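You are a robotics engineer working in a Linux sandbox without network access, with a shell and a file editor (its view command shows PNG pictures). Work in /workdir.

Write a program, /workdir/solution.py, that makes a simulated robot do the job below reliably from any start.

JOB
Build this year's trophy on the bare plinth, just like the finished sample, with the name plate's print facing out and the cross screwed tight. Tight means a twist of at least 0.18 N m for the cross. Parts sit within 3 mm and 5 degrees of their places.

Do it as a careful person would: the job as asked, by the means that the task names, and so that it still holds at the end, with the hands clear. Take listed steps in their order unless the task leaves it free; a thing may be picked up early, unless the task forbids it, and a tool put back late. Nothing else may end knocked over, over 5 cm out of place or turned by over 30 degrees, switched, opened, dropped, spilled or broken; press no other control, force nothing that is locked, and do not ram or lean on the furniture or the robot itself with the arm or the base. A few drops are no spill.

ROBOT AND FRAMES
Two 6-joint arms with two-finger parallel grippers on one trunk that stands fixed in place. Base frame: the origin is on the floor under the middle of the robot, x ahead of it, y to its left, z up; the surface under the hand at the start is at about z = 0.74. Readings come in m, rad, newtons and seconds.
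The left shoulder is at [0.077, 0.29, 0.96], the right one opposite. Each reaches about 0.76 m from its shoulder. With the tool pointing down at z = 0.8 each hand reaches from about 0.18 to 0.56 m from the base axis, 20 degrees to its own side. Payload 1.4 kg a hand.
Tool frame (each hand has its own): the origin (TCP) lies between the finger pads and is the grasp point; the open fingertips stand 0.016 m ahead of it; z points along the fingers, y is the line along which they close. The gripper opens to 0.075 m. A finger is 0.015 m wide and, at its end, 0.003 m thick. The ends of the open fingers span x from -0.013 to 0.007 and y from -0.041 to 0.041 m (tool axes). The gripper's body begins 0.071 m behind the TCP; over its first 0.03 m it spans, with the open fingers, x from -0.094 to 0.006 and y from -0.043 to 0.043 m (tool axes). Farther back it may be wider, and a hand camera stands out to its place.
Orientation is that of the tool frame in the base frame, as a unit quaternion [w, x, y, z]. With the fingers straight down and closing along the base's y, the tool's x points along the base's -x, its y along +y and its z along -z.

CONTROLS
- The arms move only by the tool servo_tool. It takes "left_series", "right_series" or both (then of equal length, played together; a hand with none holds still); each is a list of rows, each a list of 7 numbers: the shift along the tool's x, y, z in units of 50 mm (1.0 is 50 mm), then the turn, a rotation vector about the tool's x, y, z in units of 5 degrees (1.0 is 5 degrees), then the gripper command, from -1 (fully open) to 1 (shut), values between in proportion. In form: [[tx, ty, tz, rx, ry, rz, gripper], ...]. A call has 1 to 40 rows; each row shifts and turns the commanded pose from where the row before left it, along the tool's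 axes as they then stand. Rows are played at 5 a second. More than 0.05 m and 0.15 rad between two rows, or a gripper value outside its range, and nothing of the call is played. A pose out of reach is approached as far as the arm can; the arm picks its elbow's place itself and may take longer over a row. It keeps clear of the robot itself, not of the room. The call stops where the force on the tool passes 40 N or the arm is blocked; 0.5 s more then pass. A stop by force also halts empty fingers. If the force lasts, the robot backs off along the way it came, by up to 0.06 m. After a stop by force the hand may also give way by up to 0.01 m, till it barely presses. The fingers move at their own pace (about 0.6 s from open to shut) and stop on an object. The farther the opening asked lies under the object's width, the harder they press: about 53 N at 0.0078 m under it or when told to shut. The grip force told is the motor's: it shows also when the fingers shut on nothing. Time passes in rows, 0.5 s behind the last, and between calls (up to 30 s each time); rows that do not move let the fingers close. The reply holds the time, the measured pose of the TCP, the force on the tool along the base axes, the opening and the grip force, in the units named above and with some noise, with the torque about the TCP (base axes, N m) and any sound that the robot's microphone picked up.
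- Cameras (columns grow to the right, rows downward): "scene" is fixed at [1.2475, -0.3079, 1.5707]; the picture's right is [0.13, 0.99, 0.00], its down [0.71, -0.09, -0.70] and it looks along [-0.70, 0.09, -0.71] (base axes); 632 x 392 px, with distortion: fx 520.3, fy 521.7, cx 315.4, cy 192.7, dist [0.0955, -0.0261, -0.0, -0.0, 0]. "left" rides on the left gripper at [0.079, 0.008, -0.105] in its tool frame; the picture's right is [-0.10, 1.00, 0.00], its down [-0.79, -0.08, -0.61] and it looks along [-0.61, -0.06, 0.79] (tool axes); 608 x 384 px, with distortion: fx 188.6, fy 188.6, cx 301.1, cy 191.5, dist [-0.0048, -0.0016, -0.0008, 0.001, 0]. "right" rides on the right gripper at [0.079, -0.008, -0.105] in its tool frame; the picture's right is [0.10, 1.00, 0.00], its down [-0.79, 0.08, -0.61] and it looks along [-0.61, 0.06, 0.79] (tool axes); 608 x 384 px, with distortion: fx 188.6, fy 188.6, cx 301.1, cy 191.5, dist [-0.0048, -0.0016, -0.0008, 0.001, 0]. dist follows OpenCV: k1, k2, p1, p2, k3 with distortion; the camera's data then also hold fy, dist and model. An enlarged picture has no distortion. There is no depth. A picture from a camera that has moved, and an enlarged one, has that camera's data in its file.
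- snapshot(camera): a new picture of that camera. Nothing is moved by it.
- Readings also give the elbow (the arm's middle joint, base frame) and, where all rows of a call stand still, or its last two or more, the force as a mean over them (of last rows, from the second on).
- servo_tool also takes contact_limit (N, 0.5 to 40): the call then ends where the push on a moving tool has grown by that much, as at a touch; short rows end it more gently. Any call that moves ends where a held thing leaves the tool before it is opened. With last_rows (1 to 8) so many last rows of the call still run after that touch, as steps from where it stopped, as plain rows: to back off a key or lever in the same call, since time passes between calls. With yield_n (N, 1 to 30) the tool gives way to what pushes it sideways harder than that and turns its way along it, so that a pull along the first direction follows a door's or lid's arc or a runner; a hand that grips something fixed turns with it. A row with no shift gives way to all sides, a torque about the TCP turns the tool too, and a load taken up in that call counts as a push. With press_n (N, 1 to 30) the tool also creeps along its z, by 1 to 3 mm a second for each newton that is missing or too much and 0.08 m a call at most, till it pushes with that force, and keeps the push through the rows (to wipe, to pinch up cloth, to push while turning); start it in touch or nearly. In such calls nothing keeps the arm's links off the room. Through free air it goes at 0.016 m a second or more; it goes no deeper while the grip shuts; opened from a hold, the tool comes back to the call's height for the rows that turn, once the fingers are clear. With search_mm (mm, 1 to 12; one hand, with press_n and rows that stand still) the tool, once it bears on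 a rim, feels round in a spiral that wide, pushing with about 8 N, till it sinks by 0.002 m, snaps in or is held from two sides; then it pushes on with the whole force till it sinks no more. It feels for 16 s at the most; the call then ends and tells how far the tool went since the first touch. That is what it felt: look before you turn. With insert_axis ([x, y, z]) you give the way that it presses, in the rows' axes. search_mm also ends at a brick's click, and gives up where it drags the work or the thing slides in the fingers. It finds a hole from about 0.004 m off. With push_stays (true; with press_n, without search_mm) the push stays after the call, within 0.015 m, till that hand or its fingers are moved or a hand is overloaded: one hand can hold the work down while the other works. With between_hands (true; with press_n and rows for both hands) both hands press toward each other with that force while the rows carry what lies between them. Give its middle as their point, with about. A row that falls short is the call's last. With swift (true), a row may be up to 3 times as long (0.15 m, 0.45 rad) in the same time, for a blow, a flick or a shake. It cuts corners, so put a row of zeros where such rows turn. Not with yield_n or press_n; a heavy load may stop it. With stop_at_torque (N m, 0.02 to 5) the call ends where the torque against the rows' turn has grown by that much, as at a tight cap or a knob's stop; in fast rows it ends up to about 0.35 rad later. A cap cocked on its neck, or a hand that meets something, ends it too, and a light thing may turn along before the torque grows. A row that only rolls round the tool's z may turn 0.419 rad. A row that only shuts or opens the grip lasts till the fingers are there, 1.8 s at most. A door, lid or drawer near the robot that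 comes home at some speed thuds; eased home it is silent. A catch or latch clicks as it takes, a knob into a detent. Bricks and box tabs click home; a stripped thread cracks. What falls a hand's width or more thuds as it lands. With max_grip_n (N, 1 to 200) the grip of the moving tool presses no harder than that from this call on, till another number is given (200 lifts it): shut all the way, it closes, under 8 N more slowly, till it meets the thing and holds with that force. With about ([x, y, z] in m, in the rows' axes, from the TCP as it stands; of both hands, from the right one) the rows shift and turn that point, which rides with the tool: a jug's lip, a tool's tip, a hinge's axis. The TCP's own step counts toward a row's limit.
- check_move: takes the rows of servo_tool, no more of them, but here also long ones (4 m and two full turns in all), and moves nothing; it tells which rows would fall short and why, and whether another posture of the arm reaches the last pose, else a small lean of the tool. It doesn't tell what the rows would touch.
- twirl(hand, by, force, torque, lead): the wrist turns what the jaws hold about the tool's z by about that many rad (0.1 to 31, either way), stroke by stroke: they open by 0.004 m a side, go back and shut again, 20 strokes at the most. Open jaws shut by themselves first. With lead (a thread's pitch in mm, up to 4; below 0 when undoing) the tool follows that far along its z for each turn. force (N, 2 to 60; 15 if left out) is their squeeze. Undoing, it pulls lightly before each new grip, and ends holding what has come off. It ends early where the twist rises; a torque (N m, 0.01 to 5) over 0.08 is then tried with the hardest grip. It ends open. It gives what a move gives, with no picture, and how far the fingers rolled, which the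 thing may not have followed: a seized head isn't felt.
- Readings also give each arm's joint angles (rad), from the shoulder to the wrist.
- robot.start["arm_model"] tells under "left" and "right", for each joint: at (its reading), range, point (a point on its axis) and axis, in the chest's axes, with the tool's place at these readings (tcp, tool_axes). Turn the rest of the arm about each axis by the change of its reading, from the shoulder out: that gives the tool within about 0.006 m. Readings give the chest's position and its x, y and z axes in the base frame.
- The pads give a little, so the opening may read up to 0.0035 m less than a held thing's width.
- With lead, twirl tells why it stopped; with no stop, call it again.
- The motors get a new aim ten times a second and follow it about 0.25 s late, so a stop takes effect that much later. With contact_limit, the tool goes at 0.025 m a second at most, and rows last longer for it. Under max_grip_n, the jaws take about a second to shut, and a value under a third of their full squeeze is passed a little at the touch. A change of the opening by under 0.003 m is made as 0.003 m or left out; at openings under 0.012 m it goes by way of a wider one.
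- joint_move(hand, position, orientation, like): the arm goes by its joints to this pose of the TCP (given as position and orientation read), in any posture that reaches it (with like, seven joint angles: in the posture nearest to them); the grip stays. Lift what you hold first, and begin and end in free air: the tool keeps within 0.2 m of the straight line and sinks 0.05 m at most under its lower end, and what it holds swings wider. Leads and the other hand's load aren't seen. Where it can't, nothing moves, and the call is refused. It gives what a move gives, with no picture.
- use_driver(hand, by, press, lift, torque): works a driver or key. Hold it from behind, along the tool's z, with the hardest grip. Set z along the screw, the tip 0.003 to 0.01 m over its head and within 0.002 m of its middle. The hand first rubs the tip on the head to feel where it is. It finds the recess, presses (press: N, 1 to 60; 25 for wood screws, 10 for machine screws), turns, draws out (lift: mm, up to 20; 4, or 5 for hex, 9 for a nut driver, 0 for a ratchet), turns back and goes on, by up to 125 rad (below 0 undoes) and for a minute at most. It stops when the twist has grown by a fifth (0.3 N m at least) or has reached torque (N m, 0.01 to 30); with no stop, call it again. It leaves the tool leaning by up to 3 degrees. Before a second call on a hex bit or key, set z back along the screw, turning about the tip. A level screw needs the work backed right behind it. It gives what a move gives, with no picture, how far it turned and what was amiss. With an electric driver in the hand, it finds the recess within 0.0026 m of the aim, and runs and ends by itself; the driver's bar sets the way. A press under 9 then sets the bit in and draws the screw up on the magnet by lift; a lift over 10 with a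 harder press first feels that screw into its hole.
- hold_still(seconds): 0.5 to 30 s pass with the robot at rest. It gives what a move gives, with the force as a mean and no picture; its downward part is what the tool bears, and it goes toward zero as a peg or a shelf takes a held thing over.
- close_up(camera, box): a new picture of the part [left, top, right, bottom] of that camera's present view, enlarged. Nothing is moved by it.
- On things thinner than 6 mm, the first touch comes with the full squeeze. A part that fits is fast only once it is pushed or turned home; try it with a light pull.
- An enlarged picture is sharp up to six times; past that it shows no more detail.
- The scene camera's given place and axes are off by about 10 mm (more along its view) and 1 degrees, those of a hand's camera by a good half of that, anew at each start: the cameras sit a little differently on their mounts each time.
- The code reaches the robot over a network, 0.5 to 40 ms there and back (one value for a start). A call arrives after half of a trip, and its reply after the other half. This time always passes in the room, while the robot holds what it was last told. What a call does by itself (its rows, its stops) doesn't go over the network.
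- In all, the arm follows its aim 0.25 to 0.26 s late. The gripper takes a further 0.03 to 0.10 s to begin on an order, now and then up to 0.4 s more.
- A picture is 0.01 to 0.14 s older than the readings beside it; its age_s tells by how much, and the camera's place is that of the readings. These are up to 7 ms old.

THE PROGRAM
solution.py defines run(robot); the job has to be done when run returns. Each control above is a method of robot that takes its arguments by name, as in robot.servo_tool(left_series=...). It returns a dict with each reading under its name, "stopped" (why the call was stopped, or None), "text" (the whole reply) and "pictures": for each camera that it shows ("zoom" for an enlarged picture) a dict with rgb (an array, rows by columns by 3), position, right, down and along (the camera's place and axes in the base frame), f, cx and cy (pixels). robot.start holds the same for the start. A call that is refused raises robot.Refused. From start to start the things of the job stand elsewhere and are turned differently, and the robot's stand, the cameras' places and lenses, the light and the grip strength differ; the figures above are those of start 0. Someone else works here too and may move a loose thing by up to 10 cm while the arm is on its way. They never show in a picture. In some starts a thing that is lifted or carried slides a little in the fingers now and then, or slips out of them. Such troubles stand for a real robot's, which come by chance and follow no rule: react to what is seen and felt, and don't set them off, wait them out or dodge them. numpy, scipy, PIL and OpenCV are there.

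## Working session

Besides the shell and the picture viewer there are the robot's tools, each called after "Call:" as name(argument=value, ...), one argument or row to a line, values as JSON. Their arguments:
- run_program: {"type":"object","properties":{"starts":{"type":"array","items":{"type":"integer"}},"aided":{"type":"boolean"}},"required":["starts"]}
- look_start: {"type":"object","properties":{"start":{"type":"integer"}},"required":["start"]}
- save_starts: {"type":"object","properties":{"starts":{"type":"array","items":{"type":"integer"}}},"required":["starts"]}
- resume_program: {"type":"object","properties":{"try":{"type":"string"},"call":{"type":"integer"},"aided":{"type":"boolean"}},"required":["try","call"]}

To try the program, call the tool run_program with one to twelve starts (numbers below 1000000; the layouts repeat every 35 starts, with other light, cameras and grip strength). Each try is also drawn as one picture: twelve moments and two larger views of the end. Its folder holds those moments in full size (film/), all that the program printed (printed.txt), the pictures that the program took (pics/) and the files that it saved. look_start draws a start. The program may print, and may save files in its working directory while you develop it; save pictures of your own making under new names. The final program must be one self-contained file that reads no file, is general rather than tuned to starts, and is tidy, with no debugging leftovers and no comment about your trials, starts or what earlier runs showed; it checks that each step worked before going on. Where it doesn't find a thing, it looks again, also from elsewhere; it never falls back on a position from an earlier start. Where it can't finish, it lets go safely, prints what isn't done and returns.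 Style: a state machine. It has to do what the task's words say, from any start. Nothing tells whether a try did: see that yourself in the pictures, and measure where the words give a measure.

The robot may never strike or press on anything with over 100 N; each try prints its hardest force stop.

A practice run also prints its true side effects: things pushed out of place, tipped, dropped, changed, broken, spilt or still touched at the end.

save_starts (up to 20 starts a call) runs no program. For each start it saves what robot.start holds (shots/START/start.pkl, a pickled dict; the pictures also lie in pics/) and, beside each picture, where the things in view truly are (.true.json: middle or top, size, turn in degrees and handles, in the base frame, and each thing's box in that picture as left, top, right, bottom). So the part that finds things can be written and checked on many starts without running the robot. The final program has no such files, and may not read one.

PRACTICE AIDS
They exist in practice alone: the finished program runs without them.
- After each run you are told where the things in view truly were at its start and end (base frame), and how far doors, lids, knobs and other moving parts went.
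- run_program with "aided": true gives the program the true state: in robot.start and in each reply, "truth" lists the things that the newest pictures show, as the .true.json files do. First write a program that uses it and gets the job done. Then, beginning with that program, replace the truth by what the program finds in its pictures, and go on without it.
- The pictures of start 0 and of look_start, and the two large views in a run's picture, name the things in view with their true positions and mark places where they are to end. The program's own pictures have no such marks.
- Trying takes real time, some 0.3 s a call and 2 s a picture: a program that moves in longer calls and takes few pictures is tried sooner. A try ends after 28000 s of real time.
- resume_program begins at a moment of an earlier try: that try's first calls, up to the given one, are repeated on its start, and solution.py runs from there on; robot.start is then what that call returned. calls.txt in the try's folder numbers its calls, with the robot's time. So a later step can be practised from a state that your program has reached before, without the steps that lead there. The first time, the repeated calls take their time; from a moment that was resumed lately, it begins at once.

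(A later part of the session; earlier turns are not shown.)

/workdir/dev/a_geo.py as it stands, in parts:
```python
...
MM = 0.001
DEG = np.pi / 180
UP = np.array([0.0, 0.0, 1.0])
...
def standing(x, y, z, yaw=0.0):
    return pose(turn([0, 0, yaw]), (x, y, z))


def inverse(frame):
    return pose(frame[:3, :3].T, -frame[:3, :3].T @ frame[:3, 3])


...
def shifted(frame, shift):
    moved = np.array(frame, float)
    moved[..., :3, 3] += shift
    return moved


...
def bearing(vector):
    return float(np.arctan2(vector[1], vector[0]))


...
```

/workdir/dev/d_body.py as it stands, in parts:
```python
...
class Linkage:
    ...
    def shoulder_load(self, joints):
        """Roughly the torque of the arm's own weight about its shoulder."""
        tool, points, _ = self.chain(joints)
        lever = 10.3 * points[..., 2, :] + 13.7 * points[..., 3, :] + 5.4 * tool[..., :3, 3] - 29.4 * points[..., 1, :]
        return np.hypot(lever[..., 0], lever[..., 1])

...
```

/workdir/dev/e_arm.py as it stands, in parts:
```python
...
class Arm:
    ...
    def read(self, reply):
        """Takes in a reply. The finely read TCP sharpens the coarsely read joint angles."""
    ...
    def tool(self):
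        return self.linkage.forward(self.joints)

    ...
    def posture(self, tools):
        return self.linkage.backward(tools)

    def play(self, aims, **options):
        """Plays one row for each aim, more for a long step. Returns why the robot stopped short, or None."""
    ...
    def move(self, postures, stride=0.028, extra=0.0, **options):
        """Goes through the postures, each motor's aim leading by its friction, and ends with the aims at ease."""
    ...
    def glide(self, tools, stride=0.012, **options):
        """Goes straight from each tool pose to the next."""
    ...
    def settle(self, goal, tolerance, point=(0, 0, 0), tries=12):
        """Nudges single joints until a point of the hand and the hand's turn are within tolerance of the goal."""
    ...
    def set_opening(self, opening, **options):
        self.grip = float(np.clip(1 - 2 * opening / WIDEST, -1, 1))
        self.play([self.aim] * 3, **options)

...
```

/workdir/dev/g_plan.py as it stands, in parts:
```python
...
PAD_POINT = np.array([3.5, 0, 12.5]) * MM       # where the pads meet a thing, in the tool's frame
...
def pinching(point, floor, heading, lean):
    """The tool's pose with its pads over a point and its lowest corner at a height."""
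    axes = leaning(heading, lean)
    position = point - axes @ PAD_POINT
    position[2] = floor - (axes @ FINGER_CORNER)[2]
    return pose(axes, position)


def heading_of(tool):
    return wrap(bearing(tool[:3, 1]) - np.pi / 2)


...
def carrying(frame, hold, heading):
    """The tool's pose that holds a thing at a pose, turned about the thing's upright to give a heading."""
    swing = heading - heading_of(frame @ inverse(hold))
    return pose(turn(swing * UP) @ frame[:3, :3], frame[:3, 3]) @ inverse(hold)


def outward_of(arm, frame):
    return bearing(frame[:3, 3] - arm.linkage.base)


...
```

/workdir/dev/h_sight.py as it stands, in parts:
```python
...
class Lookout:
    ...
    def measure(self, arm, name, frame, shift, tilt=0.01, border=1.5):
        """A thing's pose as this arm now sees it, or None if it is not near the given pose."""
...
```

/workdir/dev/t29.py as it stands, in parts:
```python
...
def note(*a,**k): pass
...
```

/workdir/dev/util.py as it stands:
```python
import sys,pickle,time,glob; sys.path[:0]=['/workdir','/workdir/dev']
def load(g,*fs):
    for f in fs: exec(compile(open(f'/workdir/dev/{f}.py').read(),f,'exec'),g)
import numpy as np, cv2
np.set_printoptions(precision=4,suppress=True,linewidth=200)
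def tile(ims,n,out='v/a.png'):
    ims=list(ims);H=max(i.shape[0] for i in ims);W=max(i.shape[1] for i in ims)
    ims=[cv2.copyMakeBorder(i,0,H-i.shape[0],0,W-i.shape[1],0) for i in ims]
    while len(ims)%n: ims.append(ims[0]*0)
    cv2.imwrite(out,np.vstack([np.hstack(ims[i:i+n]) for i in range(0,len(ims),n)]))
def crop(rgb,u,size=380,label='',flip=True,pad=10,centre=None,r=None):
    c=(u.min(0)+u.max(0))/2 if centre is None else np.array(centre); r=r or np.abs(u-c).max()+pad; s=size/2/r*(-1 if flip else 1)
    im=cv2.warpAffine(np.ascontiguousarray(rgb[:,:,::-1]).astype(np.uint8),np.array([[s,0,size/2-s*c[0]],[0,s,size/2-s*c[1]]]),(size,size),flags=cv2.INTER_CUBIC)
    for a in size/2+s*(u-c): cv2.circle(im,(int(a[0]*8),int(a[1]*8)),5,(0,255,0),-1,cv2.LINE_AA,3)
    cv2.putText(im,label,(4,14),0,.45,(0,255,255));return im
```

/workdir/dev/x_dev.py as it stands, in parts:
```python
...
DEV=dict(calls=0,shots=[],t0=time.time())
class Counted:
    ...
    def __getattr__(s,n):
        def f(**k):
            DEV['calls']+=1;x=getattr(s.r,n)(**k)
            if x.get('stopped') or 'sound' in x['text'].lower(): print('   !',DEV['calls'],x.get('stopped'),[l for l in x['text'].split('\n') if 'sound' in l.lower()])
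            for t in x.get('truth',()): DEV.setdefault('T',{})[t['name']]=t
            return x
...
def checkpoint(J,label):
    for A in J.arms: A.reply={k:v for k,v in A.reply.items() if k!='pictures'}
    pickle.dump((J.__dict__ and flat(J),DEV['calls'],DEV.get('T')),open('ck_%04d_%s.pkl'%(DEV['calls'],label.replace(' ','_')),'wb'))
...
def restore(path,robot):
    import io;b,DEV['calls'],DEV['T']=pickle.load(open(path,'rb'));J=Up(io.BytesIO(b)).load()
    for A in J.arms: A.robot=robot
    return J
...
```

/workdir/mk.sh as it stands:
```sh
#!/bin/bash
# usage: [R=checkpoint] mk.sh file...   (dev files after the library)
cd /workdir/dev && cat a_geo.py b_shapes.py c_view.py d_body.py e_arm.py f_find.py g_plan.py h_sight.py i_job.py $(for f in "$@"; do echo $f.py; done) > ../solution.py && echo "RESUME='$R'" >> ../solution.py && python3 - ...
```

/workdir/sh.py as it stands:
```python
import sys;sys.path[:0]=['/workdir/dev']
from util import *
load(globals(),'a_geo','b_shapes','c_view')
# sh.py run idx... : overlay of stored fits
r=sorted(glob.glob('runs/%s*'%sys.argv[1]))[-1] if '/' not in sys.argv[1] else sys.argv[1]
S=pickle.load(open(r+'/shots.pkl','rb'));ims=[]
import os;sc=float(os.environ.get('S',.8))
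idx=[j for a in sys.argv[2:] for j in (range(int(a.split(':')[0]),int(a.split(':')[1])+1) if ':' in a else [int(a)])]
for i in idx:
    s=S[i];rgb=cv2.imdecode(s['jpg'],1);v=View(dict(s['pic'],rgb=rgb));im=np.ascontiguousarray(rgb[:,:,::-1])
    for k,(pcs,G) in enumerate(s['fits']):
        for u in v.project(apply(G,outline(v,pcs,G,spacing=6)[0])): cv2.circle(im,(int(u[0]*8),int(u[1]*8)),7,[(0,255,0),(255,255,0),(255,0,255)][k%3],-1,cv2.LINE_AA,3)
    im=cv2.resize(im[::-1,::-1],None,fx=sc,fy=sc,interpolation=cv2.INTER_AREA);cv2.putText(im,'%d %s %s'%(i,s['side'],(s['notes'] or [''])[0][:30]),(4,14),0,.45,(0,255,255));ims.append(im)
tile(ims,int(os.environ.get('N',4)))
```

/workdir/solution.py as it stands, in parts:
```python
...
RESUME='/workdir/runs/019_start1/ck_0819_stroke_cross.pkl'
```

Call:
resume_program(
  try="019_start1",
  call=819,
  aided=true,
)

```text
start 1: the program ran to its end; ended at 1246 s after 341 calls; force stops 0; side effects: none; picture: runs/020_start1/film.png
truly, at the start (base frame, m): round foot middle [0.336, -0.229, 0.747], turned 10.0 degrees; large ring middle [0.239, -0.11, 0.745], turned -56.0 degrees; cone middle [0.274, 0.227, 0.753], turned 137.0 degrees; medium ring middle [0.553, -0.033, 0.745], turned 83.0 degrees; stem middle [0.251, 0.115, 0.757], turned 72.0 degrees; small ring middle [0.399, 0.208, 0.745], turned -176.0 degrees; collar middle [0.532, 0.142, 0.747], turned 3.0 degrees; neck middle [0.449, -0.253, 0.747], turned -14.0 degrees; crown middle [0.468, 0.121, 0.756], turned 98.0 degrees; name plate middle [0.534, -0.293, 0.76], turned -98.0 degrees; cross middle [0.262, -0.228, 0.748], turned 128.0 degrees; bare plinth middle [0.37, -0.01, 0.84], turned -90.0 degrees; plate holder middle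 [0.534, -0.293, 0.746], turned -98.0 degrees; sample sign middle [0.603, 0.28, 0.76], turned -90.0 degrees; finished trophy middle [0.676, 0.052, 0.857], turned -122.0 degrees
truly, at the end (base frame, m): round foot middle [0.377, -0.011, 0.777], turned 79.0 degrees; large ring middle [0.377, -0.011, 0.789], turned -137.0 degrees; cone middle [0.377, -0.011, 0.807], turned 111.0 degrees; medium ring middle [0.378, -0.011, 0.825], turned 80.0 degrees; stem middle [0.377, -0.01, 0.847], turned 118.0 degrees; small ring middle [0.377, -0.01, 0.869], turned 155.0 degrees; collar middle [0.378, -0.011, 0.88], turned -38.0 degrees; neck middle [0.378, -0.011, 0.894], turned 19.0 degrees; crown middle [0.378, -0.01, 0.917], turned 75.0 degrees; name plate middle [0.534, -0.293, 0.76], turned -98.0 degrees; cross middle [0.378, -0.011, 0.954], turned 178.0 degrees; bare plinth middle [0.37, -0.011, 0.84], turned -90.0 degrees; finished trophy middle [0.676, 0.052, 0.857], turned -122.0 degrees; plate holder middle [0.534, -0.293, 0.746], turned -98.0 degrees; sample sign middle [0.603, 0.28, 0.76], turned -90.0 degrees
[18] turn 9 -44.82 [ 0.32 -0.24  0.09] [0.7 2.8 0. ] [-0.04, -0.08, -0.08] 9.00
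      truth [([0.378, -0.011, 0.955], -46.0, 0, [0.935, 0.975]), ([0.37, -0.01, 0.84], -90.0, 0, [0.74, 0.94])]
1113[18] turn 9 -59.64 [-0.28 -0.03  0.34] [ 2.3  1.7 -0.7] [0.03, 0.07, -0.04] 9.00
      truth [([0.378, -0.011, 0.955], -61.0, 0, [0.935, 0.975]), ([0.37, -0.01, 0.84], -90.0, 0, [0.74, 0.94])]
1116[18] turn 9 -74.43 [-0.49 -0.03  0.27] [0.7 1.6 0.3] [-0.02, 0.03, 0.0] 9.00
      truth [([0.378, -0.011, 0.954], -76.0, 0, [0.934, 0.974]), ([0.37, -0.01, 0.84], -90.0, 0, [0.74, 0.939])]
1119[18] turn 9 -89.77 [-1.23 -0.02 -0.23] [ 0.6  2.9 -0.3] [-0.03, -0.02, -0.02] 9.00
      truth [([0.378, -0.011, 0.954], -91.0, 0, [0.934, 0.974]), ([0.37, -0.01, 0.84], -90.0, 0, [0.74, 0.939])]
1122[19] measure cross 0.92 [-0.07  0.25  0.24 -0.25  5.08 -9.68]
      truth [([0.378, -0.011, 0.954], -91.0, 0, [0.934, 0.974]), ([0.37, -0.01, 0.84], -90.0, 0, [0.74, 0.939])]
1126[20] measure cross 0.93 [-0.02  1.07  0.17 -0.25  2.94  8.45]
1138[20] settle 6
1139[20] closed 9.00 54.30 [-0.4  1.6 -0.1] [0.05, 0.02, 0.0]
1141[20] turn 10 -14.22 [ 0.76 -0.74 -0.08] [-0.1  2.6  0.2] [-0.03, -0.08, -0.04] 9.00
      truth [([0.378, -0.011, 0.954], -106.0, 0, [0.934, 0.974]), ([0.37, -0.01, 0.84], -90.0, 0, [0.74, 0.939])]
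1144[20] turn 10 -29.89 [ 0.82 -1.12  0.03] [ 1.1  3.  -0.4] [-0.08, 0.0, -0.02] 9.00
      truth [([0.378, -0.011, 0.954], -122.0, 0, [0.934, 0.974]), ([0.37, -0.011, 0.84], -90.0, 0, [0.74, 0.94])]
1147[20] turn 10 -44.73 [ 0.47 -0.4  -0.13] [1.4 2.7 0.5] [-0.07, -0.06, -0.02] 9.00
      truth [([0.378, -0.011, 0.954], -137.0, 0, [0.934, 0.974]), ([0.37, -0.011, 0.84], -90.0, 0, [0.74, 0.94])]
1150[20] turn 10 -59.48 [ 0.02 -0.25 -0.26] [1.6 2.  0. ] [-0.1, -0.08, -0.06] 9.00
      truth [([0.378, -0.011, 0.954], -151.0, 0, [0.934, 0.974]), ([0.37, -0.011, 0.84], -90.0, 0, [0.74, 0.94])]
1153[20] turn 10 -74.78 [-0.38 -0.27 -0.4 ] [1.5 1.  0. ] [-0.01, -0.07, -0.02] 9.00
      truth [([0.378, -0.011, 0.954], -167.0, 0, [0.934, 0.974]), ([0.37, -0.011, 0.84], -90.0, 0, [0.74, 0.939])]
1156[20] turn 10 -89.73 [-0.74 -0.51 -0.48] [2.3 2.8 0.5] [-0.14, -0.02, -0.07] 9.00
      truth [([0.378, -0.011, 0.954], 178.0, 0, [0.934, 0.974]), ([0.37, -0.011, 0.84], -90.0, 0, [0.74, 0.94])]
1159[21] measure cross 0.90 [-0.34 -0.16 -0.5  -3.46  0.16 -8.6 ]
      truth [([0.378, -0.011, 0.954], 178.0, 0, [0.934, 0.974]), ([0.37, -0.011, 0.84], -90.0, 0, [0.74, 0.939])]
real time 1093
```

```bash
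cd /workdir && head -5 runs/020_start1/printed.txt | cut -c1-400; grep -v truth runs/020_start1/printed.txt | awk 'NR>4' | cut -c1-130 | grep -E 'measure|closed|settle|-89|-90|-9[0-9]\.' ; grep -E "truth" runs/020_start1/printed.txt | awk 'NR%4==0' | cut -c1-130; python3 sh.py 020 0:3 18:21
```

```text
822[-1] turn -66.63 [-1.06 -0.08 -3.18] [-1.4 -0.5 -0.2] [0.06, 0.05, 0.06]
      truth [([0.378, -0.01, 0.958], 94.0, 0, [0.938, 0.978]), ([0.37, -0.01, 0.84], -90.0, 0, [0.74, 0.939])]
{'name': 'cross', 'centre': [0.378, -0.01, 0.958], 'size': [0.03, 0.018, 0.04], 'yaw': 94.0, 'tilt': 0, 'foot_top_z': [0.938, 0.978]}
      truth [([0.378, -0.01, 0.958], 94.0, 0, [0.938, 0.978]), ([0.37, -0.01, 0.84], -90.0, 0, [0.74, 0.939])]
833[0] measure cross 0.93 [ 0.04  1.77  0.48 -2.42 -0.37 -7.24]
844[0] closed 9.00 53.80 [0.5 0.4 1.4] [-0.01, -0.04, -0.02]
852[0] turn 0 -97.09 [ 1.58 -1.99 -0.62] [0.6 1.6 0.2] [-0.01, 0.0, -0.02] 8.80
855[1] measure cross 0.95 [-2.18  0.51  0.7   4.72 -0.61  9.56]
859[2] measure cross 0.91 [-0.91 -0.02  0.73  5.25  0.06 -8.33]
867[2] settle 4
868[2] closed 9.00 53.90 [-0.9  0.  -0.2] [0.07, -0.04, 0.02]
876[2] turn 1 -89.41 [-1.01  0.05 -0.87] [-0.4  0.8  0.2] [0.02, -0.06, 0.03] 9.00
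879[3] measure cross 0.90 [-0.32 -0.04  0.74  0.27  2.42  0.56]
883[4] measure cross 0.88 [-1.27  0.63  0.82 -0.49  2.23 14.5 ]
901[4] settle 9
902[4] closed 9.00 53.70 [0.  0.3 0.1] [-0.01, 0.06, 0.01]
910[4] turn 2 -90.45 [ 0.62 -0.68 -0.16] [1.2 2.2 0.4] [0.01, 0.07, 0.01] 9.00
913[5] measure cross 0.90 [ 1.21  0.22  0.   -5.44  1.25 -5.65]
917[6] measure cross 0.91 [  0.64   0.36  -0.21  -5.36  -0.01 -11.65]
919[6] settle 1
920[6] closed 9.00 54.30 [ 2.1  2.1 -0.1] [0.01, 0.06, -0.04]
928[6] turn 3 -89.51 [-0.25  0.03 -0.41] [1.3 1.1 0.2] [-0.07, 0.2, 0.01] 9.00
931[7] measure cross 0.90 [ 0.1   0.62  0.12  3.41 -2.29 -9.63]
935[8] measure cross 0.92 [ 0.77 -0.54 -0.34  3.71 -2.11 -3.71]
941[8] settle 3
942[8] closed 9.00 53.80 [-0.9  1.3  0. ] [0.02, -0.01, -0.03]
950[8] turn 4 -90.03 [ 0.27 -1.87  0.05] [0.4 2.5 0.6] [-0.03, 0.04, -0.01] 9.00
953[9] measure cross 0.93 [-1.13  0.99  0.59  4.72 -1.88 -4.91]
957[10] measure cross 0.91 [-0.8   0.99 -0.08  6.54  0.34 -1.54]
963[10] settle 3
964[10] closed 9.00 54.10 [1.1 2.7 0.4] [-0.04, 0.16, -0.09]
981[10] turn 5 -89.73 [ 0.44  0.41 -0.67] [1.4 1.7 0.2] [-0.04, -0.01, -0.01] 9.00
984[11] measure cross 0.88 [  0.44  -0.98   0.55  -0.52   5.   -13.75]
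988[12] measure cross 0.99 [-0.79 -0.14  0.18 -0.82  0.86  3.84]
992[12] settle 2
993[12] closed 9.00 54.20 [-0.3  1.1 -0.3] [0.01, 0.05, 0.0]
1010[12] turn 6 -90.68 [ 0.85 -1.48 -0.87] [0.8 2.4 0.3] [-0.03, 0.02, -0.01] 9.00
1013[13] measure cross 0.91 [ 1.69 -0.31  1.09 -3.6   2.1  -4.25]
1017[14] measure cross 0.92 [ 0.92 -0.37  1.01 -6.34  0.52 -3.85]
1027[14] settle 5
1028[14] closed 9.00 53.90 [ 1.6  1.4 -0.7] [-0.04, 0.07, -0.07]
1045[14] turn 7 -89.03 [ 0.39  0.27 -0.47] [ 1.8  1.5 -0.1] [-0.09, 0.03, -0.01] 9.00
1048[15] measure cross 0.89 [-0.32  1.17  0.32 -0.38 -6.62 -3.46]
1052[16] measure cross 0.91 [-0.38  0.31  0.1   0.08 -2.99  9.58]
1062[16] settle 5
1063[16] closed 9.00 53.80 [0.4 2.  0.4] [0.08, 0.03, -0.02]
1080[16] turn 8 -90.16 [-0.41 -0.93 -0.87] [ 1.9  2.  -0.6] [-0.06, 0.05, -0.02] 9.00
1083[17] measure cross 0.87 [-0.55  0.62  0.47  6.66 -0.51  0.26]
1087[18] measure cross 0.96 [ 0.29  0.56  0.26  4.85  0.01 11.31]
1101[18] settle 7
1102[18] closed 9.00 53.80 [ 0.7  1.4 -0.4] [0.02, -0.04, -0.05]
1119[18] turn 9 -89.77 [-1.23 -0.02 -0.23] [ 0.6  2.9 -0.3] [-0.03, -0.02, -0.02] 9.00
1122[19] measure cross 0.92 [-0.07  0.25  0.24 -0.25  5.08 -9.68]
1126[20] measure cross 0.93 [-0.02  1.07  0.17 -0.25  2.94  8.45]
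1138[20] settle 6
1139[20] closed 9.00 54.30 [-0.4  1.6 -0.1] [0.05, 0.02, 0.0]
1156[20] turn 10 -89.73 [-0.74 -0.51 -0.48] [2.3 2.8 0.5] [-0.14, -0.02, -0.07] 9.00
1159[21] measure cross 0.90 [-0.34 -0.16 -0.5  -3.46  0.16 -8.6 ]
      truth [([0.378, -0.01, 0.957], 30.0, 0, [0.937, 0.977]), ([0.37, -0.01, 0.84], -90.0, 0, [0.74, 0.94])]
      truth [([0.378, -0.01, 0.957], -62.0, 0, [0.937, 0.977]), ([0.37, -0.01, 0.84], -90.0, 0, [0.74, 0.939])]
      truth [([0.378, -0.01, 0.957], -153.0, 0, [0.937, 0.977]), ([0.37, -0.01, 0.84], -90.0, 0, [0.74, 0.939])]
      truth [([0.378, -0.01, 0.956], 118.0, 0, [0.936, 0.976]), ([0.37, -0.01, 0.84], -90.0, 0, [0.74, 0.939])]
      truth [([0.378, -0.01, 0.956], 28.0, 0, [0.936, 0.976]), ([0.37, -0.01, 0.84], -90.0, 0, [0.74, 0.939])]
      truth [([0.378, -0.01, 0.956], -32.0, 0, [0.936, 0.976]), ([0.37, -0.01, 0.84], -90.0, 0, [0.74, 0.939])]
      truth [([0.378, -0.01, 0.956], -91.0, 0, [0.936, 0.976]), ([0.37, -0.01, 0.84], -90.0, 0, [0.74, 0.939])]
      truth [([0.378, -0.01, 0.956], -137.0, 0, [0.936, 0.976]), ([0.37, -0.01, 0.84], -90.0, 0, [0.74, 0.94])]
      truth [([0.378, -0.01, 0.955], 177.0, 0, [0.935, 0.975]), ([0.37, -0.01, 0.84], -90.0, 0, [0.74, 0.939])]
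      truth [([0.378, -0.01, 0.955], 118.0, 0, [0.935, 0.975]), ([0.37, -0.01, 0.84], -90.0, 0, [0.74, 0.94])]
      truth [([0.378, -0.01, 0.955], 74.0, 0, [0.935, 0.975]), ([0.37, -0.01, 0.84], -90.0, 0, [0.74, 0.939])]
      truth [([0.378, -0.01, 0.955], 13.0, 0, [0.935, 0.975]), ([0.37, -0.01, 0.84], -90.0, 0, [0.74, 0.94])]
      truth [([0.378, -0.011, 0.955], -32.0, 0, [0.935, 0.975]), ([0.37, -0.01, 0.84], -90.0, 0, [0.74, 0.94])]
      truth [([0.378, -0.011, 0.954], -91.0, 0, [0.934, 0.974]), ([0.37, -0.01, 0.84], -90.0, 0, [0.74, 0.939])]
      truth [([0.378, -0.011, 0.954], -137.0, 0, [0.934, 0.974]), ([0.37, -0.011, 0.84], -90.0, 0, [0.74, 0.94])]
      truth [([0.378, -0.011, 0.954], 178.0, 0, [0.934, 0.974]), ([0.37, -0.011, 0.84], -90.0, 0, [0.74, 0.939])]
```

View /workdir/v/a.png

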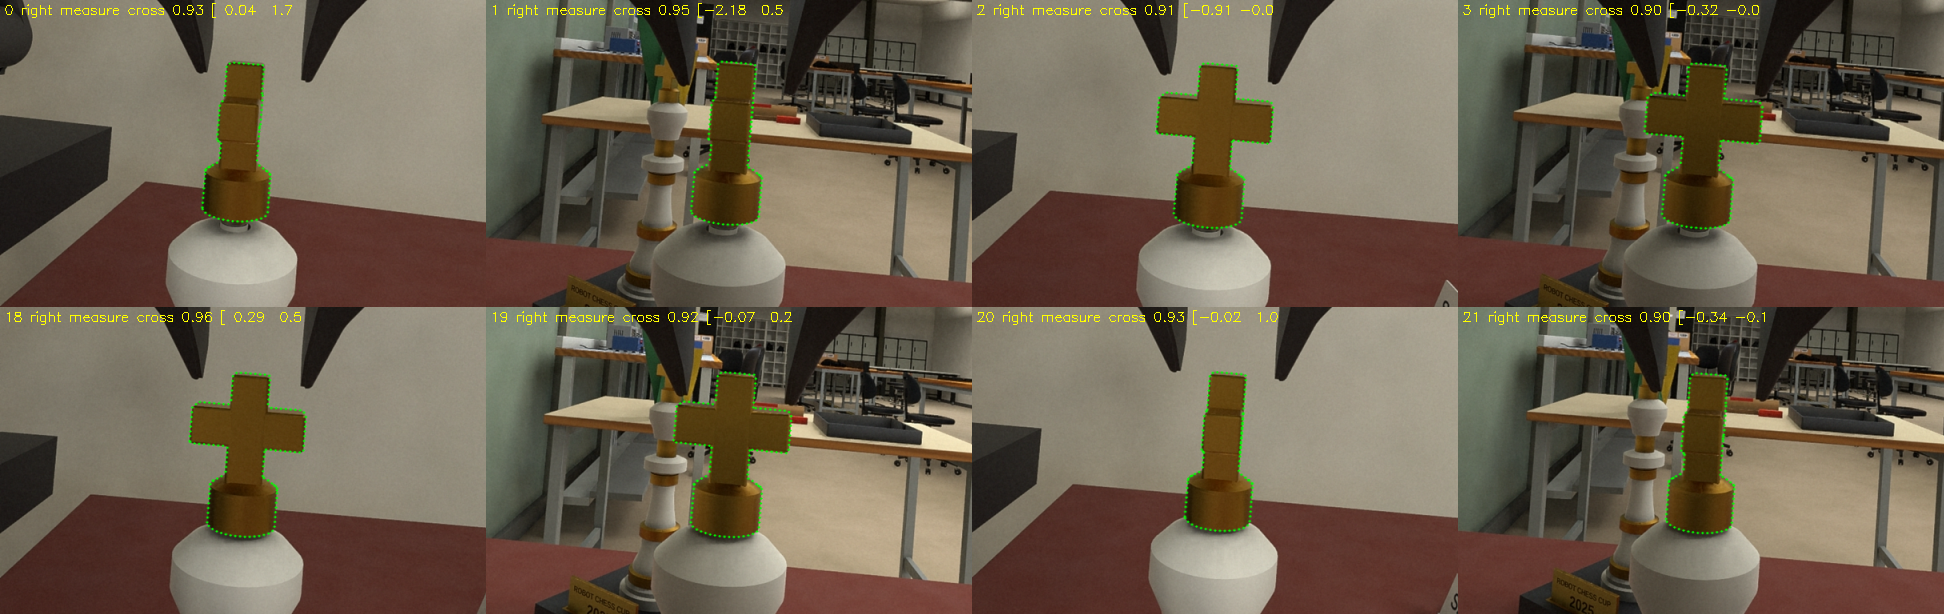

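```bash
cd /workdir && ls runs/020_start1/*.pkl | tail -4; cat > dev/e13.py <<'E'
def tr(robot,A,n='cross'):
    r=robot.snapshot(camera='scene');T={t['name']:t for t in r['truth']}
    print('      truth',[(t['centre'],t['yaw'],t['tilt'],t['foot_top_z']) for t in (T.get(n),T.get('bare plinth')) if t],T.get('crown',{}).get('yaw'))
    return T
def main(robot):
    J=restore(RESUME,robot);A=J.arm;B=J.bench;cross=J.cross
    out=outward_of(A,cross)
    def grip(c,h,lift=0): return pinching(c[:3,3],c[2,3]+.033+lift,h,55*DEG)
    def look(h): return J.lookout.measure(A,'cross',cross,.003,(.01,.01,.1))
    for k in range(11,14):
        hs=out+55*DEG-(out+55*DEG-bearing(cross[:3,0]))%(np.pi/2);he=out-45*DEG
        A.move(A.posture(np.array([grip(cross,h,.004) for h in np.linspace(heading_of(A.tool),hs,20)])),.02)
        seen=look(hs);cross=shifted(cross,seen[:3,3]-cross[:3,3])
        note('settle',A.settle(grip(cross,hs),(.001,.001,.0007),PAD_POINT))
        A.set_opening(0,max_grip_n=200);note('closed',A.opening/MM,A.reply[A.side+'_finger_force'],A.force,A.reply[A.side+'_ft_torque'])
        hold=inverse(A.tool)@cross;h0=heading_of(A.tool);marks=np.linspace(h0,he,13)
        for a,b in zip(marks,marks[1:]):
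            A.move(A.posture(np.array([carrying(shifted(cross,-.00125*(h0-h)/2/np.pi*UP),hold,h) for h in np.linspace(a,b,5)[1:]])),.006)
            note('turn',k,(heading_of(A.tool)-h0)/DEG,(b-h0)/DEG,((A.tool@hold)[:3,3]-cross[:3,3])/MM,A.force,A.reply[A.side+'_ft_torque'],A.opening/MM);T=tr(robot,A)
            if abs(T['bare plinth']['yaw']+90)>10: break
        cross=A.tool@hold;cross=standing(*cross[:3,3],bearing(cross[:3,0]))
        A.set_opening(.026);look(he);tr(robot,A)
        J.cross=cross;checkpoint(J,'stroke %d'%k)
        if abs(T['bare plinth']['yaw']+90)>10: break
E
R=$(ls /workdir/runs/020_start1/ck_*stroke_10.pkl) ./mk.sh x_truth x_dev e13
```

```text
runs/020_start1/ck_1084_stroke_8.pkl
runs/020_start1/ck_1123_stroke_9.pkl
runs/020_start1/ck_1160_stroke_10.pkl
runs/020_start1/shots.pkl
```

Call:
resume_program(
  try="020_start1",
  call=1160,
  aided=true,
)

```text
start 1: the program ran to its end; ended at 1428 s after 189 calls; force stops 0; side effects: none; picture: runs/021_start1/film.png
truly, at the start (base frame, m): round foot middle [0.336, -0.229, 0.747], turned 10.0 degrees; large ring middle [0.239, -0.11, 0.745], turned -56.0 degrees; cone middle [0.274, 0.227, 0.753], turned 137.0 degrees; medium ring middle [0.553, -0.033, 0.745], turned 83.0 degrees; stem middle [0.251, 0.115, 0.757], turned 72.0 degrees; small ring middle [0.399, 0.208, 0.745], turned -176.0 degrees; collar middle [0.532, 0.142, 0.747], turned 3.0 degrees; neck middle [0.449, -0.253, 0.747], turned -14.0 degrees; crown middle [0.468, 0.121, 0.756], turned 98.0 degrees; name plate middle [0.534, -0.293, 0.76], turned -98.0 degrees; cross middle [0.262, -0.228, 0.748], turned 128.0 degrees; bare plinth middle [0.37, -0.01, 0.84], turned -90.0 degrees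; plate holder middle [0.534, -0.293, 0.746], turned -98.0 degrees; sample sign middle [0.603, 0.28, 0.76], turned -90.0 degrees; finished trophy middle [0.676, 0.052, 0.857], turned -122.0 degrees
truly, at the end (base frame, m): round foot middle [0.379, -0.013, 0.777], turned 77.0 degrees; large ring middle [0.379, -0.013, 0.789], turned -139.0 degrees; cone middle [0.379, -0.013, 0.807], turned 109.0 degrees; medium ring middle [0.379, -0.013, 0.825], turned 79.0 degrees; stem middle [0.379, -0.012, 0.847], turned 116.0 degrees; small ring middle [0.379, -0.013, 0.869], turned 153.0 degrees; collar middle [0.379, -0.013, 0.88], turned -40.0 degrees; neck middle [0.379, -0.013, 0.894], turned 17.0 degrees; crown middle [0.379, -0.013, 0.917], turned 73.0 degrees; name plate middle [0.534, -0.293, 0.76], turned -98.0 degrees; cross middle [0.379, -0.013, 0.953], turned -2.0 degrees; bare plinth middle [0.371, -0.013, 0.84], turned -92.0 degrees; finished trophy middle [0.676, 0.052, 0.857], turned -122.0 degrees; plate holder middle [0.534, -0.293, 0.746], turned -98.0 degrees
78 [ 3.29 -4.2   5.7 ] [-1.2 -0.3 -1.2] [0.01, -0.02, -0.02] 0.00
      truth [([0.379, -0.013, 0.953], -2.0, 0, [0.933, 0.973]), ([0.371, -0.013, 0.84], -92.0, 0, [0.74, 0.939])] 73.0
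1318[4] turn 13 -22.19 -22.17 [ 2.87 -5.54  4.29] [-0.4  0.8 -1.7] [-0.01, -0.01, -0.07] 0.00
      truth [([0.379, -0.013, 0.953], -2.0, 0, [0.933, 0.973]), ([0.371, -0.013, 0.84], -92.0, 0, [0.74, 0.939])] 73.0
1321[4] turn 13 -29.91 -29.56 [ 5.15 -6.51  6.12] [-0.2  1.5 -1.3] [0.03, -0.01, -0.07] 0.00
      truth [([0.379, -0.013, 0.953], -2.0, 0, [0.933, 0.973]), ([0.371, -0.013, 0.84], -92.0, 0, [0.74, 0.939])] 73.0
1324[4] turn 13 -37.24 -36.95 [ 4.59 -5.64  6.23] [ 0.1  0.  -1.6] [0.01, 0.0, -0.04] 0.00
      truth [([0.379, -0.013, 0.953], -2.0, 0, [0.933, 0.973]), ([0.371, -0.013, 0.84], -92.0, 0, [0.74, 0.939])] 73.0
1327[4] turn 13 -44.62 -44.34 [ 4.51 -7.1   6.51] [ 0.5  0.2 -2.2] [0.05, 0.0, -0.04] 0.00
      truth [([0.379, -0.013, 0.953], -2.0, 0, [0.933, 0.973]), ([0.371, -0.013, 0.84], -92.0, 0, [0.74, 0.939])] 73.0
1330[4] turn 13 -51.57 -51.73 [ 1.87 -6.25  4.73] [-0.2  1.2 -1.7] [0.03, -0.04, -0.05] 0.00
      truth [([0.379, -0.013, 0.953], -2.0, 0, [0.933, 0.973]), ([0.371, -0.013, 0.84], -92.0, 0, [0.74, 0.939])] 73.0
1333[4] turn 13 -58.87 -59.12 [ 1.22 -4.73  4.88] [-0.3  1.2 -1.7] [0.05, -0.01, -0.05] 0.00
      truth [([0.379, -0.013, 0.953], -2.0, 0, [0.933, 0.973]), ([0.371, -0.013, 0.84], -92.0, 0, [0.74, 0.939])] 73.0
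1336[4] turn 13 -66.19 -66.50 [ 0.64 -4.64  4.26] [ 0.7  2.3 -0.7] [0.02, -0.05, -0.02] 0.00
      truth [([0.379, -0.013, 0.953], -2.0, 0, [0.933, 0.973]), ([0.371, -0.013, 0.84], -92.0, 0, [0.74, 0.939])] 73.0
1339[4] turn 13 -73.98 -73.89 [ 1.97 -5.54  5.05] [-0.1  0.6 -2.1] [0.05, -0.02, -0.07] 0.00
      truth [([0.379, -0.013, 0.953], -2.0, 0, [0.933, 0.973]), ([0.371, -0.013, 0.84], -92.0, 0, [0.74, 0.939])] 73.0
1342[4] turn 13 -80.89 -81.28 [ 0.82 -4.11  4.45] [ 0.6  0.6 -0.7] [0.05, -0.03, -0.06] 0.00
      truth [([0.379, -0.013, 0.953], -2.0, 0, [0.933, 0.973]), ([0.371, -0.013, 0.84], -92.0, 0, [0.74, 0.939])] 73.0
1345[4] turn 13 -88.56 -88.67 [ 0.66 -4.28  4.84] [ 0.8  1.1 -1.8] [0.0, -0.06, -0.06] 0.00
      truth [([0.379, -0.013, 0.953], -2.0, 0, [0.933, 0.973]), ([0.371, -0.013, 0.84], -92.0, 0, [0.74, 0.939])] 73.0
1348[5] measure cross 0.22 [-1.49 -0.76 -0.47  0.18  0.9  10.54]
      truth [([0.379, -0.013, 0.953], -2.0, 0, [0.933, 0.973]), ([0.371, -0.013, 0.84], -92.0, 0, [0.74, 0.939])] 73.0
real time 1185
```

```bash
cd /workdir && head -66 runs/021_start1/printed.txt | paste -s -d' \n' | sed 's/  */ /g' | cut -c1-230; python3 sh.py 021 0:5
```

```text
1163[0] measure cross 0.96 [ -0.8 0.03 -0.14 -5.09 -1.07 -10.7 ] 1181[0] settle 9
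1182[0] closed 9.00 54.10 [2.9 1.7 0. ] [-0.01, 0.22, -0.01] 1184[0] turn 11 -6.79 -7.57 [ 1.63 -1.49 0.49] [-0.4 2.6 0. ] [-0.04, -0.06, -0.04] 9.00
 truth [([0.378, -0.011, 0.954], 172.0, 0, [0.934, 0.974]), ([0.37, -0.011, 0.84], -91.0, 0, [0.74, 0.94])] 75.0 1187[0] turn 11 -14.85 -15.15 [ 1.11 -1.77 0.04] [0.3 2.2 1.4] [-0.03, 0.05, -0.01] 9.00
 truth [([0.378, -0.011, 0.954], 163.0, 0, [0.934, 0.974]), ([0.37, -0.011, 0.84], -91.0, 0, [0.74, 0.94])] 75.0 1190[0] turn 11 -22.38 -22.72 [ 1.44 -2.14 0. ] [0.4 2.7 0. ] [0.02, 0.05, -0.02] 9.00
 truth [([0.379, -0.012, 0.954], 156.0, 0, [0.934, 0.974]), ([0.371, -0.012, 0.84], -92.0, 0, [0.74, 0.94])] 74.0 1193[0] turn 11 -29.67 -30.29 [ 1.5 -1.81 0.11] [ 1. 3.4 -0.3] [-0.03, -0.15, -0.08] 9.00
 truth [([0.379, -0.012, 0.954], 149.0, 0, [0.934, 0.974]), ([0.371, -0.012, 0.84], -92.0, 0, [0.74, 0.94])] 74.0 1196[0] turn 11 -37.37 -37.86 [ 1.44 -2.15 -0.16] [0.9 2.2 0.6] [0.1, -0.1, -0.05] 9.00
 truth [([0.379, -0.012, 0.954], 141.0, 0, [0.934, 0.974]), ([0.371, -0.012, 0.84], -92.0, 0, [0.74, 0.939])] 74.0 1199[0] turn 11 -44.98 -45.44 [ 1.33 -1.99 0.19] [0.7 2.3 0.7] [0.01, 0.05, -0.05] 9.00
 truth [([0.379, -0.012, 0.954], 133.0, 0, [0.934, 0.974]), ([0.371, -0.012, 0.84], -92.0, 0, [0.74, 0.94])] 74.0 1202[0] turn 11 -52.26 -53.01 [ 0.96 -1.93 0.38] [ 0.4 1.7 -0.6] [0.02, -0.13, -0.08] 9.00
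 truth [([0.379, -0.012, 0.954], 126.0, 0, [0.934, 0.974]), ([0.371, -0.012, 0.84], -92.0, 0, [0.74, 0.939])] 74.0 1205[0] turn 11 -59.89 -60.58 [ 0.75 -2.1 0.15] [1.1 1.5 0.3] [0.06, -0.12, -0.08] 9.00
 truth [([0.379, -0.012, 0.954], 118.0, 0, [0.934, 0.974]), ([0.371, -0.012, 0.84], -92.0, 0, [0.74, 0.939])] 74.0 1208[0] turn 11 -67.51 -68.16 [ 0.25 -1.64 0.1 ] [ 1.6 2.1 -0.2] [-0.03, -0.02, -0.05] 9.00
 truth [([0.379, -0.012, 0.954], 111.0, 0, [0.934, 0.974]), ([0.371, -0.012, 0.84], -92.0, 0, [0.74, 0.94])] 74.0 1211[0] turn 11 -74.71 -75.73 [ 0.08 -1.69 -0.03] [1. 1.6 0.5] [-0.02, -0.15, -0.07] 9.00
 truth [([0.379, -0.012, 0.954], 103.0, 0, [0.934, 0.974]), ([0.371, -0.012, 0.84], -92.0, 0, [0.74, 0.939])] 74.0 1214[0] turn 11 -82.53 -83.30 [-0.1 -1.48 -0.05] [1.1 1.8 0.2] [-0.05, -0.09, -0.07] 9.00
 truth [([0.379, -0.012, 0.954], 96.0, 0, [0.934, 0.974]), ([0.371, -0.012, 0.84], -92.0, 0, [0.74, 0.939])] 74.0 1217[0] turn 11 -89.92 -90.87 [-0.37 -1.41 -0.2 ] [1.4 3. 0.5] [-0.08, -0.03, 0.01] 9.00
 truth [([0.379, -0.012, 0.954], 88.0, 0, [0.934, 0.974]), ([0.371, -0.012, 0.84], -92.0, 0, [0.74, 0.939])] 74.0 1220[1] measure cross 0.93 [ 0.21 -0.58 -0.09 1.66 -4.55 -12.82]
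 truth [([0.379, -0.012, 0.954], 88.0, 0, [0.934, 0.974]), ([0.371, -0.012, 0.84], -92.0, 0, [0.74, 0.939])] 74.0 1224[2] measure cross 0.90 [ 0.18 -1.24 -0.35 1.27 -0.89 -4.58]
1242[2] settle 9 1243[2] closed 9.00 54.10 [-1.3 1.8 -0.5] [0.05, -0.06, -0.06]
1245[2] turn 12 -7.06 -7.65 [ 1.32 -1.53 -0.03] [ 0.1 3.3 -0.8] [-0.02, 0.03, -0.07] 9.00 truth [([0.379, -0.012, 0.954], 82.0, 0, [0.934, 0.974]), ([0.371, -0.012, 0.84], -92.0, 0, [0.74, 0.94])] 74.0
1248[2] turn 12 -14.63 -15.30 [ 1.39 -1.29 0.07] [-0.3 3.6 -0.2] [-0.01, -0.13, -0.08] 9.00 truth [([0.379, -0.012, 0.954], 74.0, 0, [0.934, 0.974]), ([0.371, -0.012, 0.84], -92.0, 0, [0.74, 0.94])] 74.0
1251[2] turn 12 -22.52 -22.95 [ 1.27 -1.07 0.02] [0. 3.4 0.1] [-0.04, 0.0, -0.09] 9.00 truth [([0.379, -0.012, 0.954], 66.0, 0, [0.934, 0.974]), ([0.371, -0.012, 0.84], -92.0, 0, [0.74, 0.94])] 74.0
1254[2] turn 12 -29.76 -30.59 [ 1.29 -1.17 0.02] [ 1. 3.5 -0.2] [-0.03, 0.0, -0.07] 9.00 truth [([0.379, -0.012, 0.954], 59.0, 0, [0.934, 0.974]), ([0.371, -0.012, 0.84], -92.0, 0, [0.74, 0.94])] 73.0
1257[2] turn 12 -37.24 -38.24 [ 0.86 -0.57 -0.03] [0.4 2.4 0.2] [0.01, -0.14, -0.09] 9.00 truth [([0.379, -0.012, 0.954], 52.0, 0, [0.934, 0.974]), ([0.371, -0.012, 0.84], -92.0, 0, [0.74, 0.94])] 73.0
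1260[2] turn 12 -44.92 -45.89 [ 0.6 -0.4 -0.02] [1.8 2.6 0.3] [0.0, -0.12, -0.06] 9.00 truth [([0.379, -0.012, 0.954], 44.0, 0, [0.934, 0.974]), ([0.371, -0.012, 0.84], -92.0, 0, [0.74, 0.94])] 73.0
1263[2] turn 12 -52.50 -53.54 [ 0.39 -0.91 0.33] [1. 3.8 0.1] [-0.06, -0.04, -0.06] 9.00 truth [([0.379, -0.013, 0.954], 37.0, 0, [0.934, 0.974]), ([0.371, -0.012, 0.84], -92.0, 0, [0.74, 0.94])] 73.0
1266[2] turn 12 -60.16 -61.19 [ 0.35 -0.51 0.2 ] [ 1.5 2.2 -0.9] [-0.05, -0.02, -0.05] 9.00 truth [([0.379, -0.013, 0.954], 29.0, 0, [0.934, 0.974]), ([0.371, -0.013, 0.84], -92.0, 0, [0.74, 0.94])] 73.0
1269[2] turn 12 -67.74 -68.84 [ 0.31 -0.33 0.16] [0.2 1.2 0.4] [-0.08, -0.07, -0.03] 9.00 truth [([0.379, -0.013, 0.954], 21.0, 0, [0.934, 0.974]), ([0.371, -0.013, 0.84], -92.0, 0, [0.74, 0.94])] 73.0
1272[2] turn 12 -75.54 -76.48 [ 0.07 -0.38 -0.01] [1. 1.5 0.6] [0.03, -0.13, -0.03] 9.00 truth [([0.379, -0.013, 0.954], 14.0, 0, [0.934, 0.974]), ([0.371, -0.013, 0.84], -92.0, 0, [0.74, 0.939])] 73.0
1275[2] turn 12 -82.71 -84.13 [-0.25 -0.33 -0.14] [0.9 1.7 0.4] [-0.17, -0.05, -0.02] 9.00 truth [([0.379, -0.013, 0.954], 6.0, 0, [0.934, 0.974]), ([0.371, -0.013, 0.84], -92.0, 0, [0.74, 0.939])] 73.0
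1278[2] turn 12 -90.84 -91.78 [-0.51 -0.55 -0.24] [ 0.2 2.5 -0.2] [-0.13, -0.04, -0.04] 9.00 truth [([0.379, -0.013, 0.953], -2.0, 0, [0.933, 0.973]), ([0.371, -0.013, 0.84], -92.0, 0, [0.74, 0.939])] 73.0
1281[3] measure cross 0.81 [-1.84 0.07 0.95 13.47 -1.33 8.13] truth [([0.379, -0.013, 0.953], -2.0, 0, [0.933, 0.973]), ([0.371, -0.013, 0.84], -92.0, 0, [0.74, 0.939])] 73.0
1285[4] measure cross 0.92 [ 0.83 -0.78 0.53 4.19 -0.23 -7.4 ] 1309[4] settle -1
1310[4] closed 0.00 41.70 [-2.7 -0.4 -1.1] [-0.02, -0.02, -0.07] 1312[4] turn 13 -7.19 -7.39 [ 1.03 -3.63 5.25] [-1.5 -0.2 -1.6] [0.02, -0.04, -0.04] 0.00
 truth [([0.379, -0.013, 0.953], -2.0, 0, [0.933, 0.973]), ([0.371, -0.013, 0.84], -92.0, 0, [0.74, 0.939])] 73.0 1315[4] turn 13 -14.98 -14.78 [ 3.29 -4.2 5.7 ] [-1.2 -0.3 -1.2] [0.01, -0.02, -0.02] 0.00
 truth [([0.379, -0.013, 0.953], -2.0, 0, [0.933, 0.973]), ([0.371, -0.013, 0.84], -92.0, 0, [0.74, 0.939])] 73.0 1318[4] turn 13 -22.19 -22.17 [ 2.87 -5.54 4.29] [-0.4 0.8 -1.7] [-0.01, -0.01, -0.07] 0.00
```

View /workdir/v/a.png

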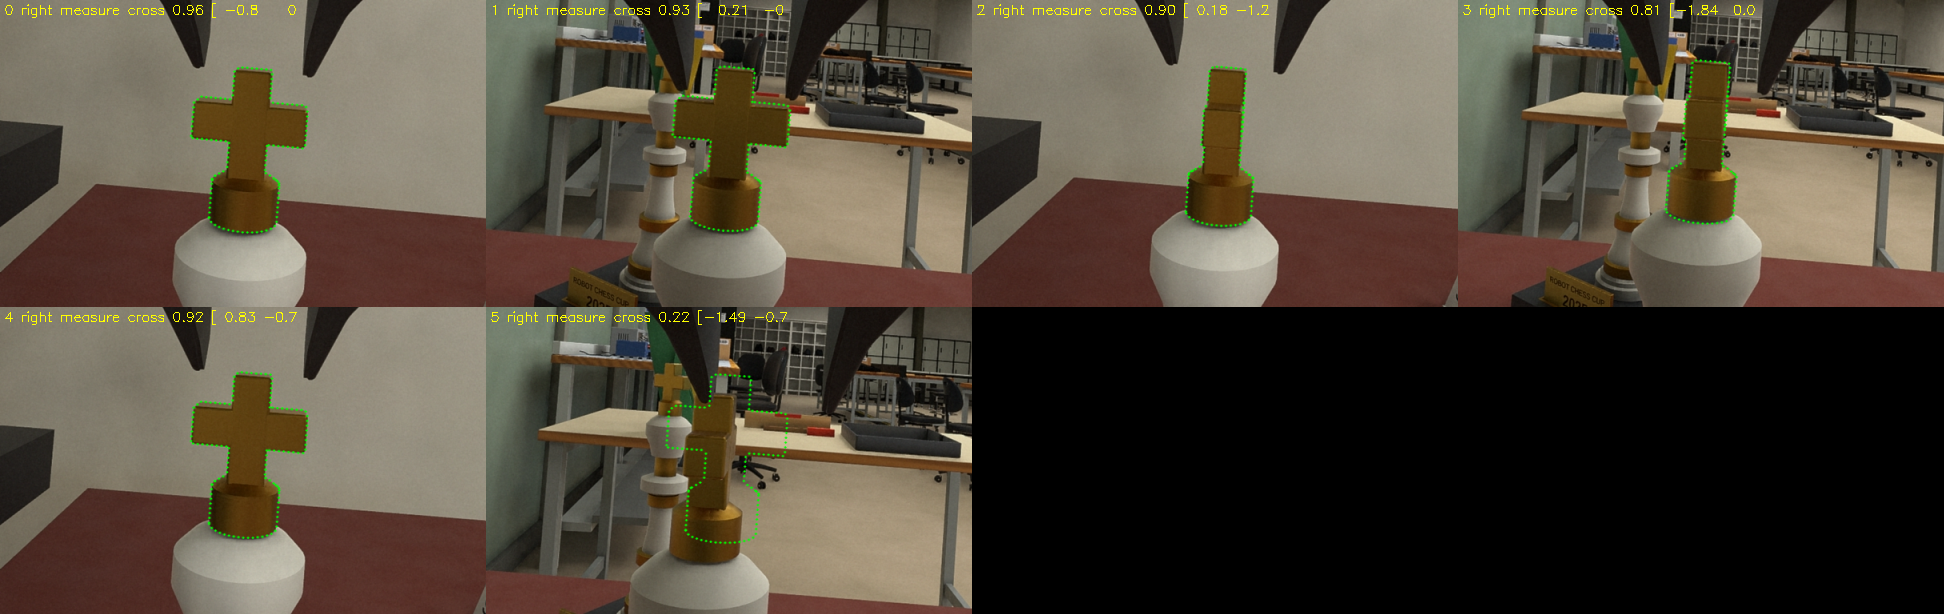

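```bash
cd /workdir && python3 - <<'E'
p='dev/x_dev.py';s=open(p).read()
s=s.replace("""            for t in x.get('truth',())""","""            if 'commanded pose' in x['text']: print('   !',DEV['calls'],x['text'][:300])
            for t in x.get('truth',())""")
open(p,'w').write(s)
E
cat > dev/e14.py <<'E'
def probe(A):
    a0=A.aim.copy();o=[]
    for s in (1,-1,1,-1):
        d=s*np.array([.03,.03,.04,.04,.04,.04]);A.play(np.linspace(A.aim,a0+d,6)[1:]);A.play([A.aim]);o.append(A.aim-A.motors)
    A.play([a0]);o=np.array(o)/MM
    print('centre',(o[0]+o[1])/2,(o[2]+o[3])/2,'band',(o[2]-o[3])/2,'load',A.linkage.shoulder_load(A.joints))
def main(robot):
    J=restore(RESUME,robot);A=J.arm;B=J.bench;cross=J.cross
    A.glide([shifted(A.tool,.05*UP)])
    probe(A);probe(A.other)
    for a in (A,A.other):
        r=a.reply;x=robot.joint_move(hand=a.side,position=r[a.side+'_position'],orientation=r[a.side+'_orientation'],like=r[a.side+'_joint angles'])
        print(x['text'][:200]);a.aim=a.motors.copy();a.read(x);probe(a)
    print(A.reply['text'])
E
R=$(ls /workdir/runs/020_start1/ck_*stroke_10.pkl) ./mk.sh x_truth x_dev e14
```

```text
(no output)
```

Call:
resume_program(
  try="020_start1",
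  call=1160,
  aided=true,
)

```text
start 1: the program ran to its end; ended at 1290 s after 40 calls; force stops 0; side effects: none; picture: runs/022_start1/film.png
truly, at the start (base frame, m): round foot middle [0.336, -0.229, 0.747], turned 10.0 degrees; large ring middle [0.239, -0.11, 0.745], turned -56.0 degrees; cone middle [0.274, 0.227, 0.753], turned 137.0 degrees; medium ring middle [0.553, -0.033, 0.745], turned 83.0 degrees; stem middle [0.251, 0.115, 0.757], turned 72.0 degrees; small ring middle [0.399, 0.208, 0.745], turned -176.0 degrees; collar middle [0.532, 0.142, 0.747], turned 3.0 degrees; neck middle [0.449, -0.253, 0.747], turned -14.0 degrees; crown middle [0.468, 0.121, 0.756], turned 98.0 degrees; name plate middle [0.534, -0.293, 0.76], turned -98.0 degrees; cross middle [0.262, -0.228, 0.748], turned 128.0 degrees; bare plinth middle [0.37, -0.01, 0.84], turned -90.0 degrees; plate holder middle [0.534, -0.293, 0.746], turned -98.0 degrees; sample sign middle [0.603, 0.28, 0.76], turned -90.0 degrees; finished trophy middle [0.676, 0.052, 0.857], turned -122.0 degrees
truly, at the end (base frame, m): round foot middle [0.377, -0.011, 0.777], turned 79.0 degrees; large ring middle [0.377, -0.011, 0.789], turned -137.0 degrees; cone middle [0.377, -0.011, 0.807], turned 111.0 degrees; medium ring middle [0.378, -0.011, 0.825], turned 80.0 degrees; stem middle [0.377, -0.01, 0.847], turned 118.0 degrees; small ring middle [0.377, -0.01, 0.869], turned 155.0 degrees; collar middle [0.378, -0.011, 0.88], turned -38.0 degrees; neck middle [0.378, -0.011, 0.894], turned 19.0 degrees; crown middle [0.378, -0.01, 0.917], turned 75.0 degrees; name plate middle [0.534, -0.293, 0.76], turned -98.0 degrees; cross middle [0.378, -0.011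, 0.954], turned 178.0 degrees; bare plinth middle [0.37, -0.011, 0.84], turned -90.0 degrees; finished trophy middle [0.676, 0.052, 0.857], turned -122.0 degrees
centre [  5.2   19.18 -14.08  -2.04   6.53   9.13] [  6.15  25.6  -21.77   6.02   7.29  11.17] band [ 4.07 18.04 13.79 12.71  9.69 10.87] load 6.131956122261155
centre [-18.68   2.59  -1.41  -3.13  -7.69 -17.31] [-21.84   2.5    0.19  -0.99 -10.15 -19.94] band [ 5.79  5.94 13.66  9.68 12.75  5.05] load 1.8291956326961174
time: 1269.3
left_position: [0.2553, 0.3009, 1.063]
left_orientation: [0.181, 0.054, 0.982, -0.017]
left_contact_force: [1.7, 0.7, 1.8]
left_ft_torque: [0.02, -0.03, -0.02]
left_gripper_width: 0.0459

centre [ 3.25  0.09 -3.27  2.96  5.5   2.91] [-0.66 -1.   -2.95 -3.64  1.8  -2.54] band [ 4.33 16.98 10.29 16.93 12.33  9.48] load 6.081311184819347
time: 1279.8
left_position: [0.255, 0.3006, 1.0626]
left_orientation: [0.18, 0.055, 0.982, -0.018]
left_contact_force: [0.3, -1.0, -0.5]
left_ft_torque: [0.01, 0.08, 0.05]
left_gripper_width: 0.0459
l
centre [-4.97  4.66 -5.23  0.65 -4.51 -5.01] [ 4.69  1.07 -3.52 -1.19  1.88  1.03] band [ 5.9   6.14 12.13 14.62 12.5  10.87] load 1.7606556862415603
time: 1279.1
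left_position: [0.2548, 0.3006, 1.0625]
left_orientation: [0.18, 0.054, 0.982, -0.017]
left_contact_force: [0.0, 0.6, 1.1]
left_ft_torque: [0.01, -0.03, -0.04]
left_gripper_width: 0.0459
left_finger_force: 0.0
left_joint angles: [-0.03, -0.391, 0.0, 1.799, 1.375, 1.508, -0.129]
left_elbow: [-0.02, 0.2979, 1.2041]
right_position: [0.372, -0.0111, 1.0623]
right_orientation: [0.464, -0.005, 0.885, 0.04]
right_contact_force: [0.2, 0.3, 1.1]
right_ft_torque: [0.04, -0.02, 0.03]
right_gripper_width: 0.0259
right_finger_force: 0.0
right_joint angles: [0.941, 0.068, 0.0, 1.655, 0.651, 2.239, 0.651]
right_elbow: [0.0819, -0.269, 1.223]
right joints allow a turn about the tool's z of: [1.396, -2.793]
chest position: [0.0001, 0.0, 0.9601]
chest axes: [[1.0, 0.0, 0.0], [0.0, 1.0, 0.0], [0.0, 0.0, 1.0]]
real time 22
```

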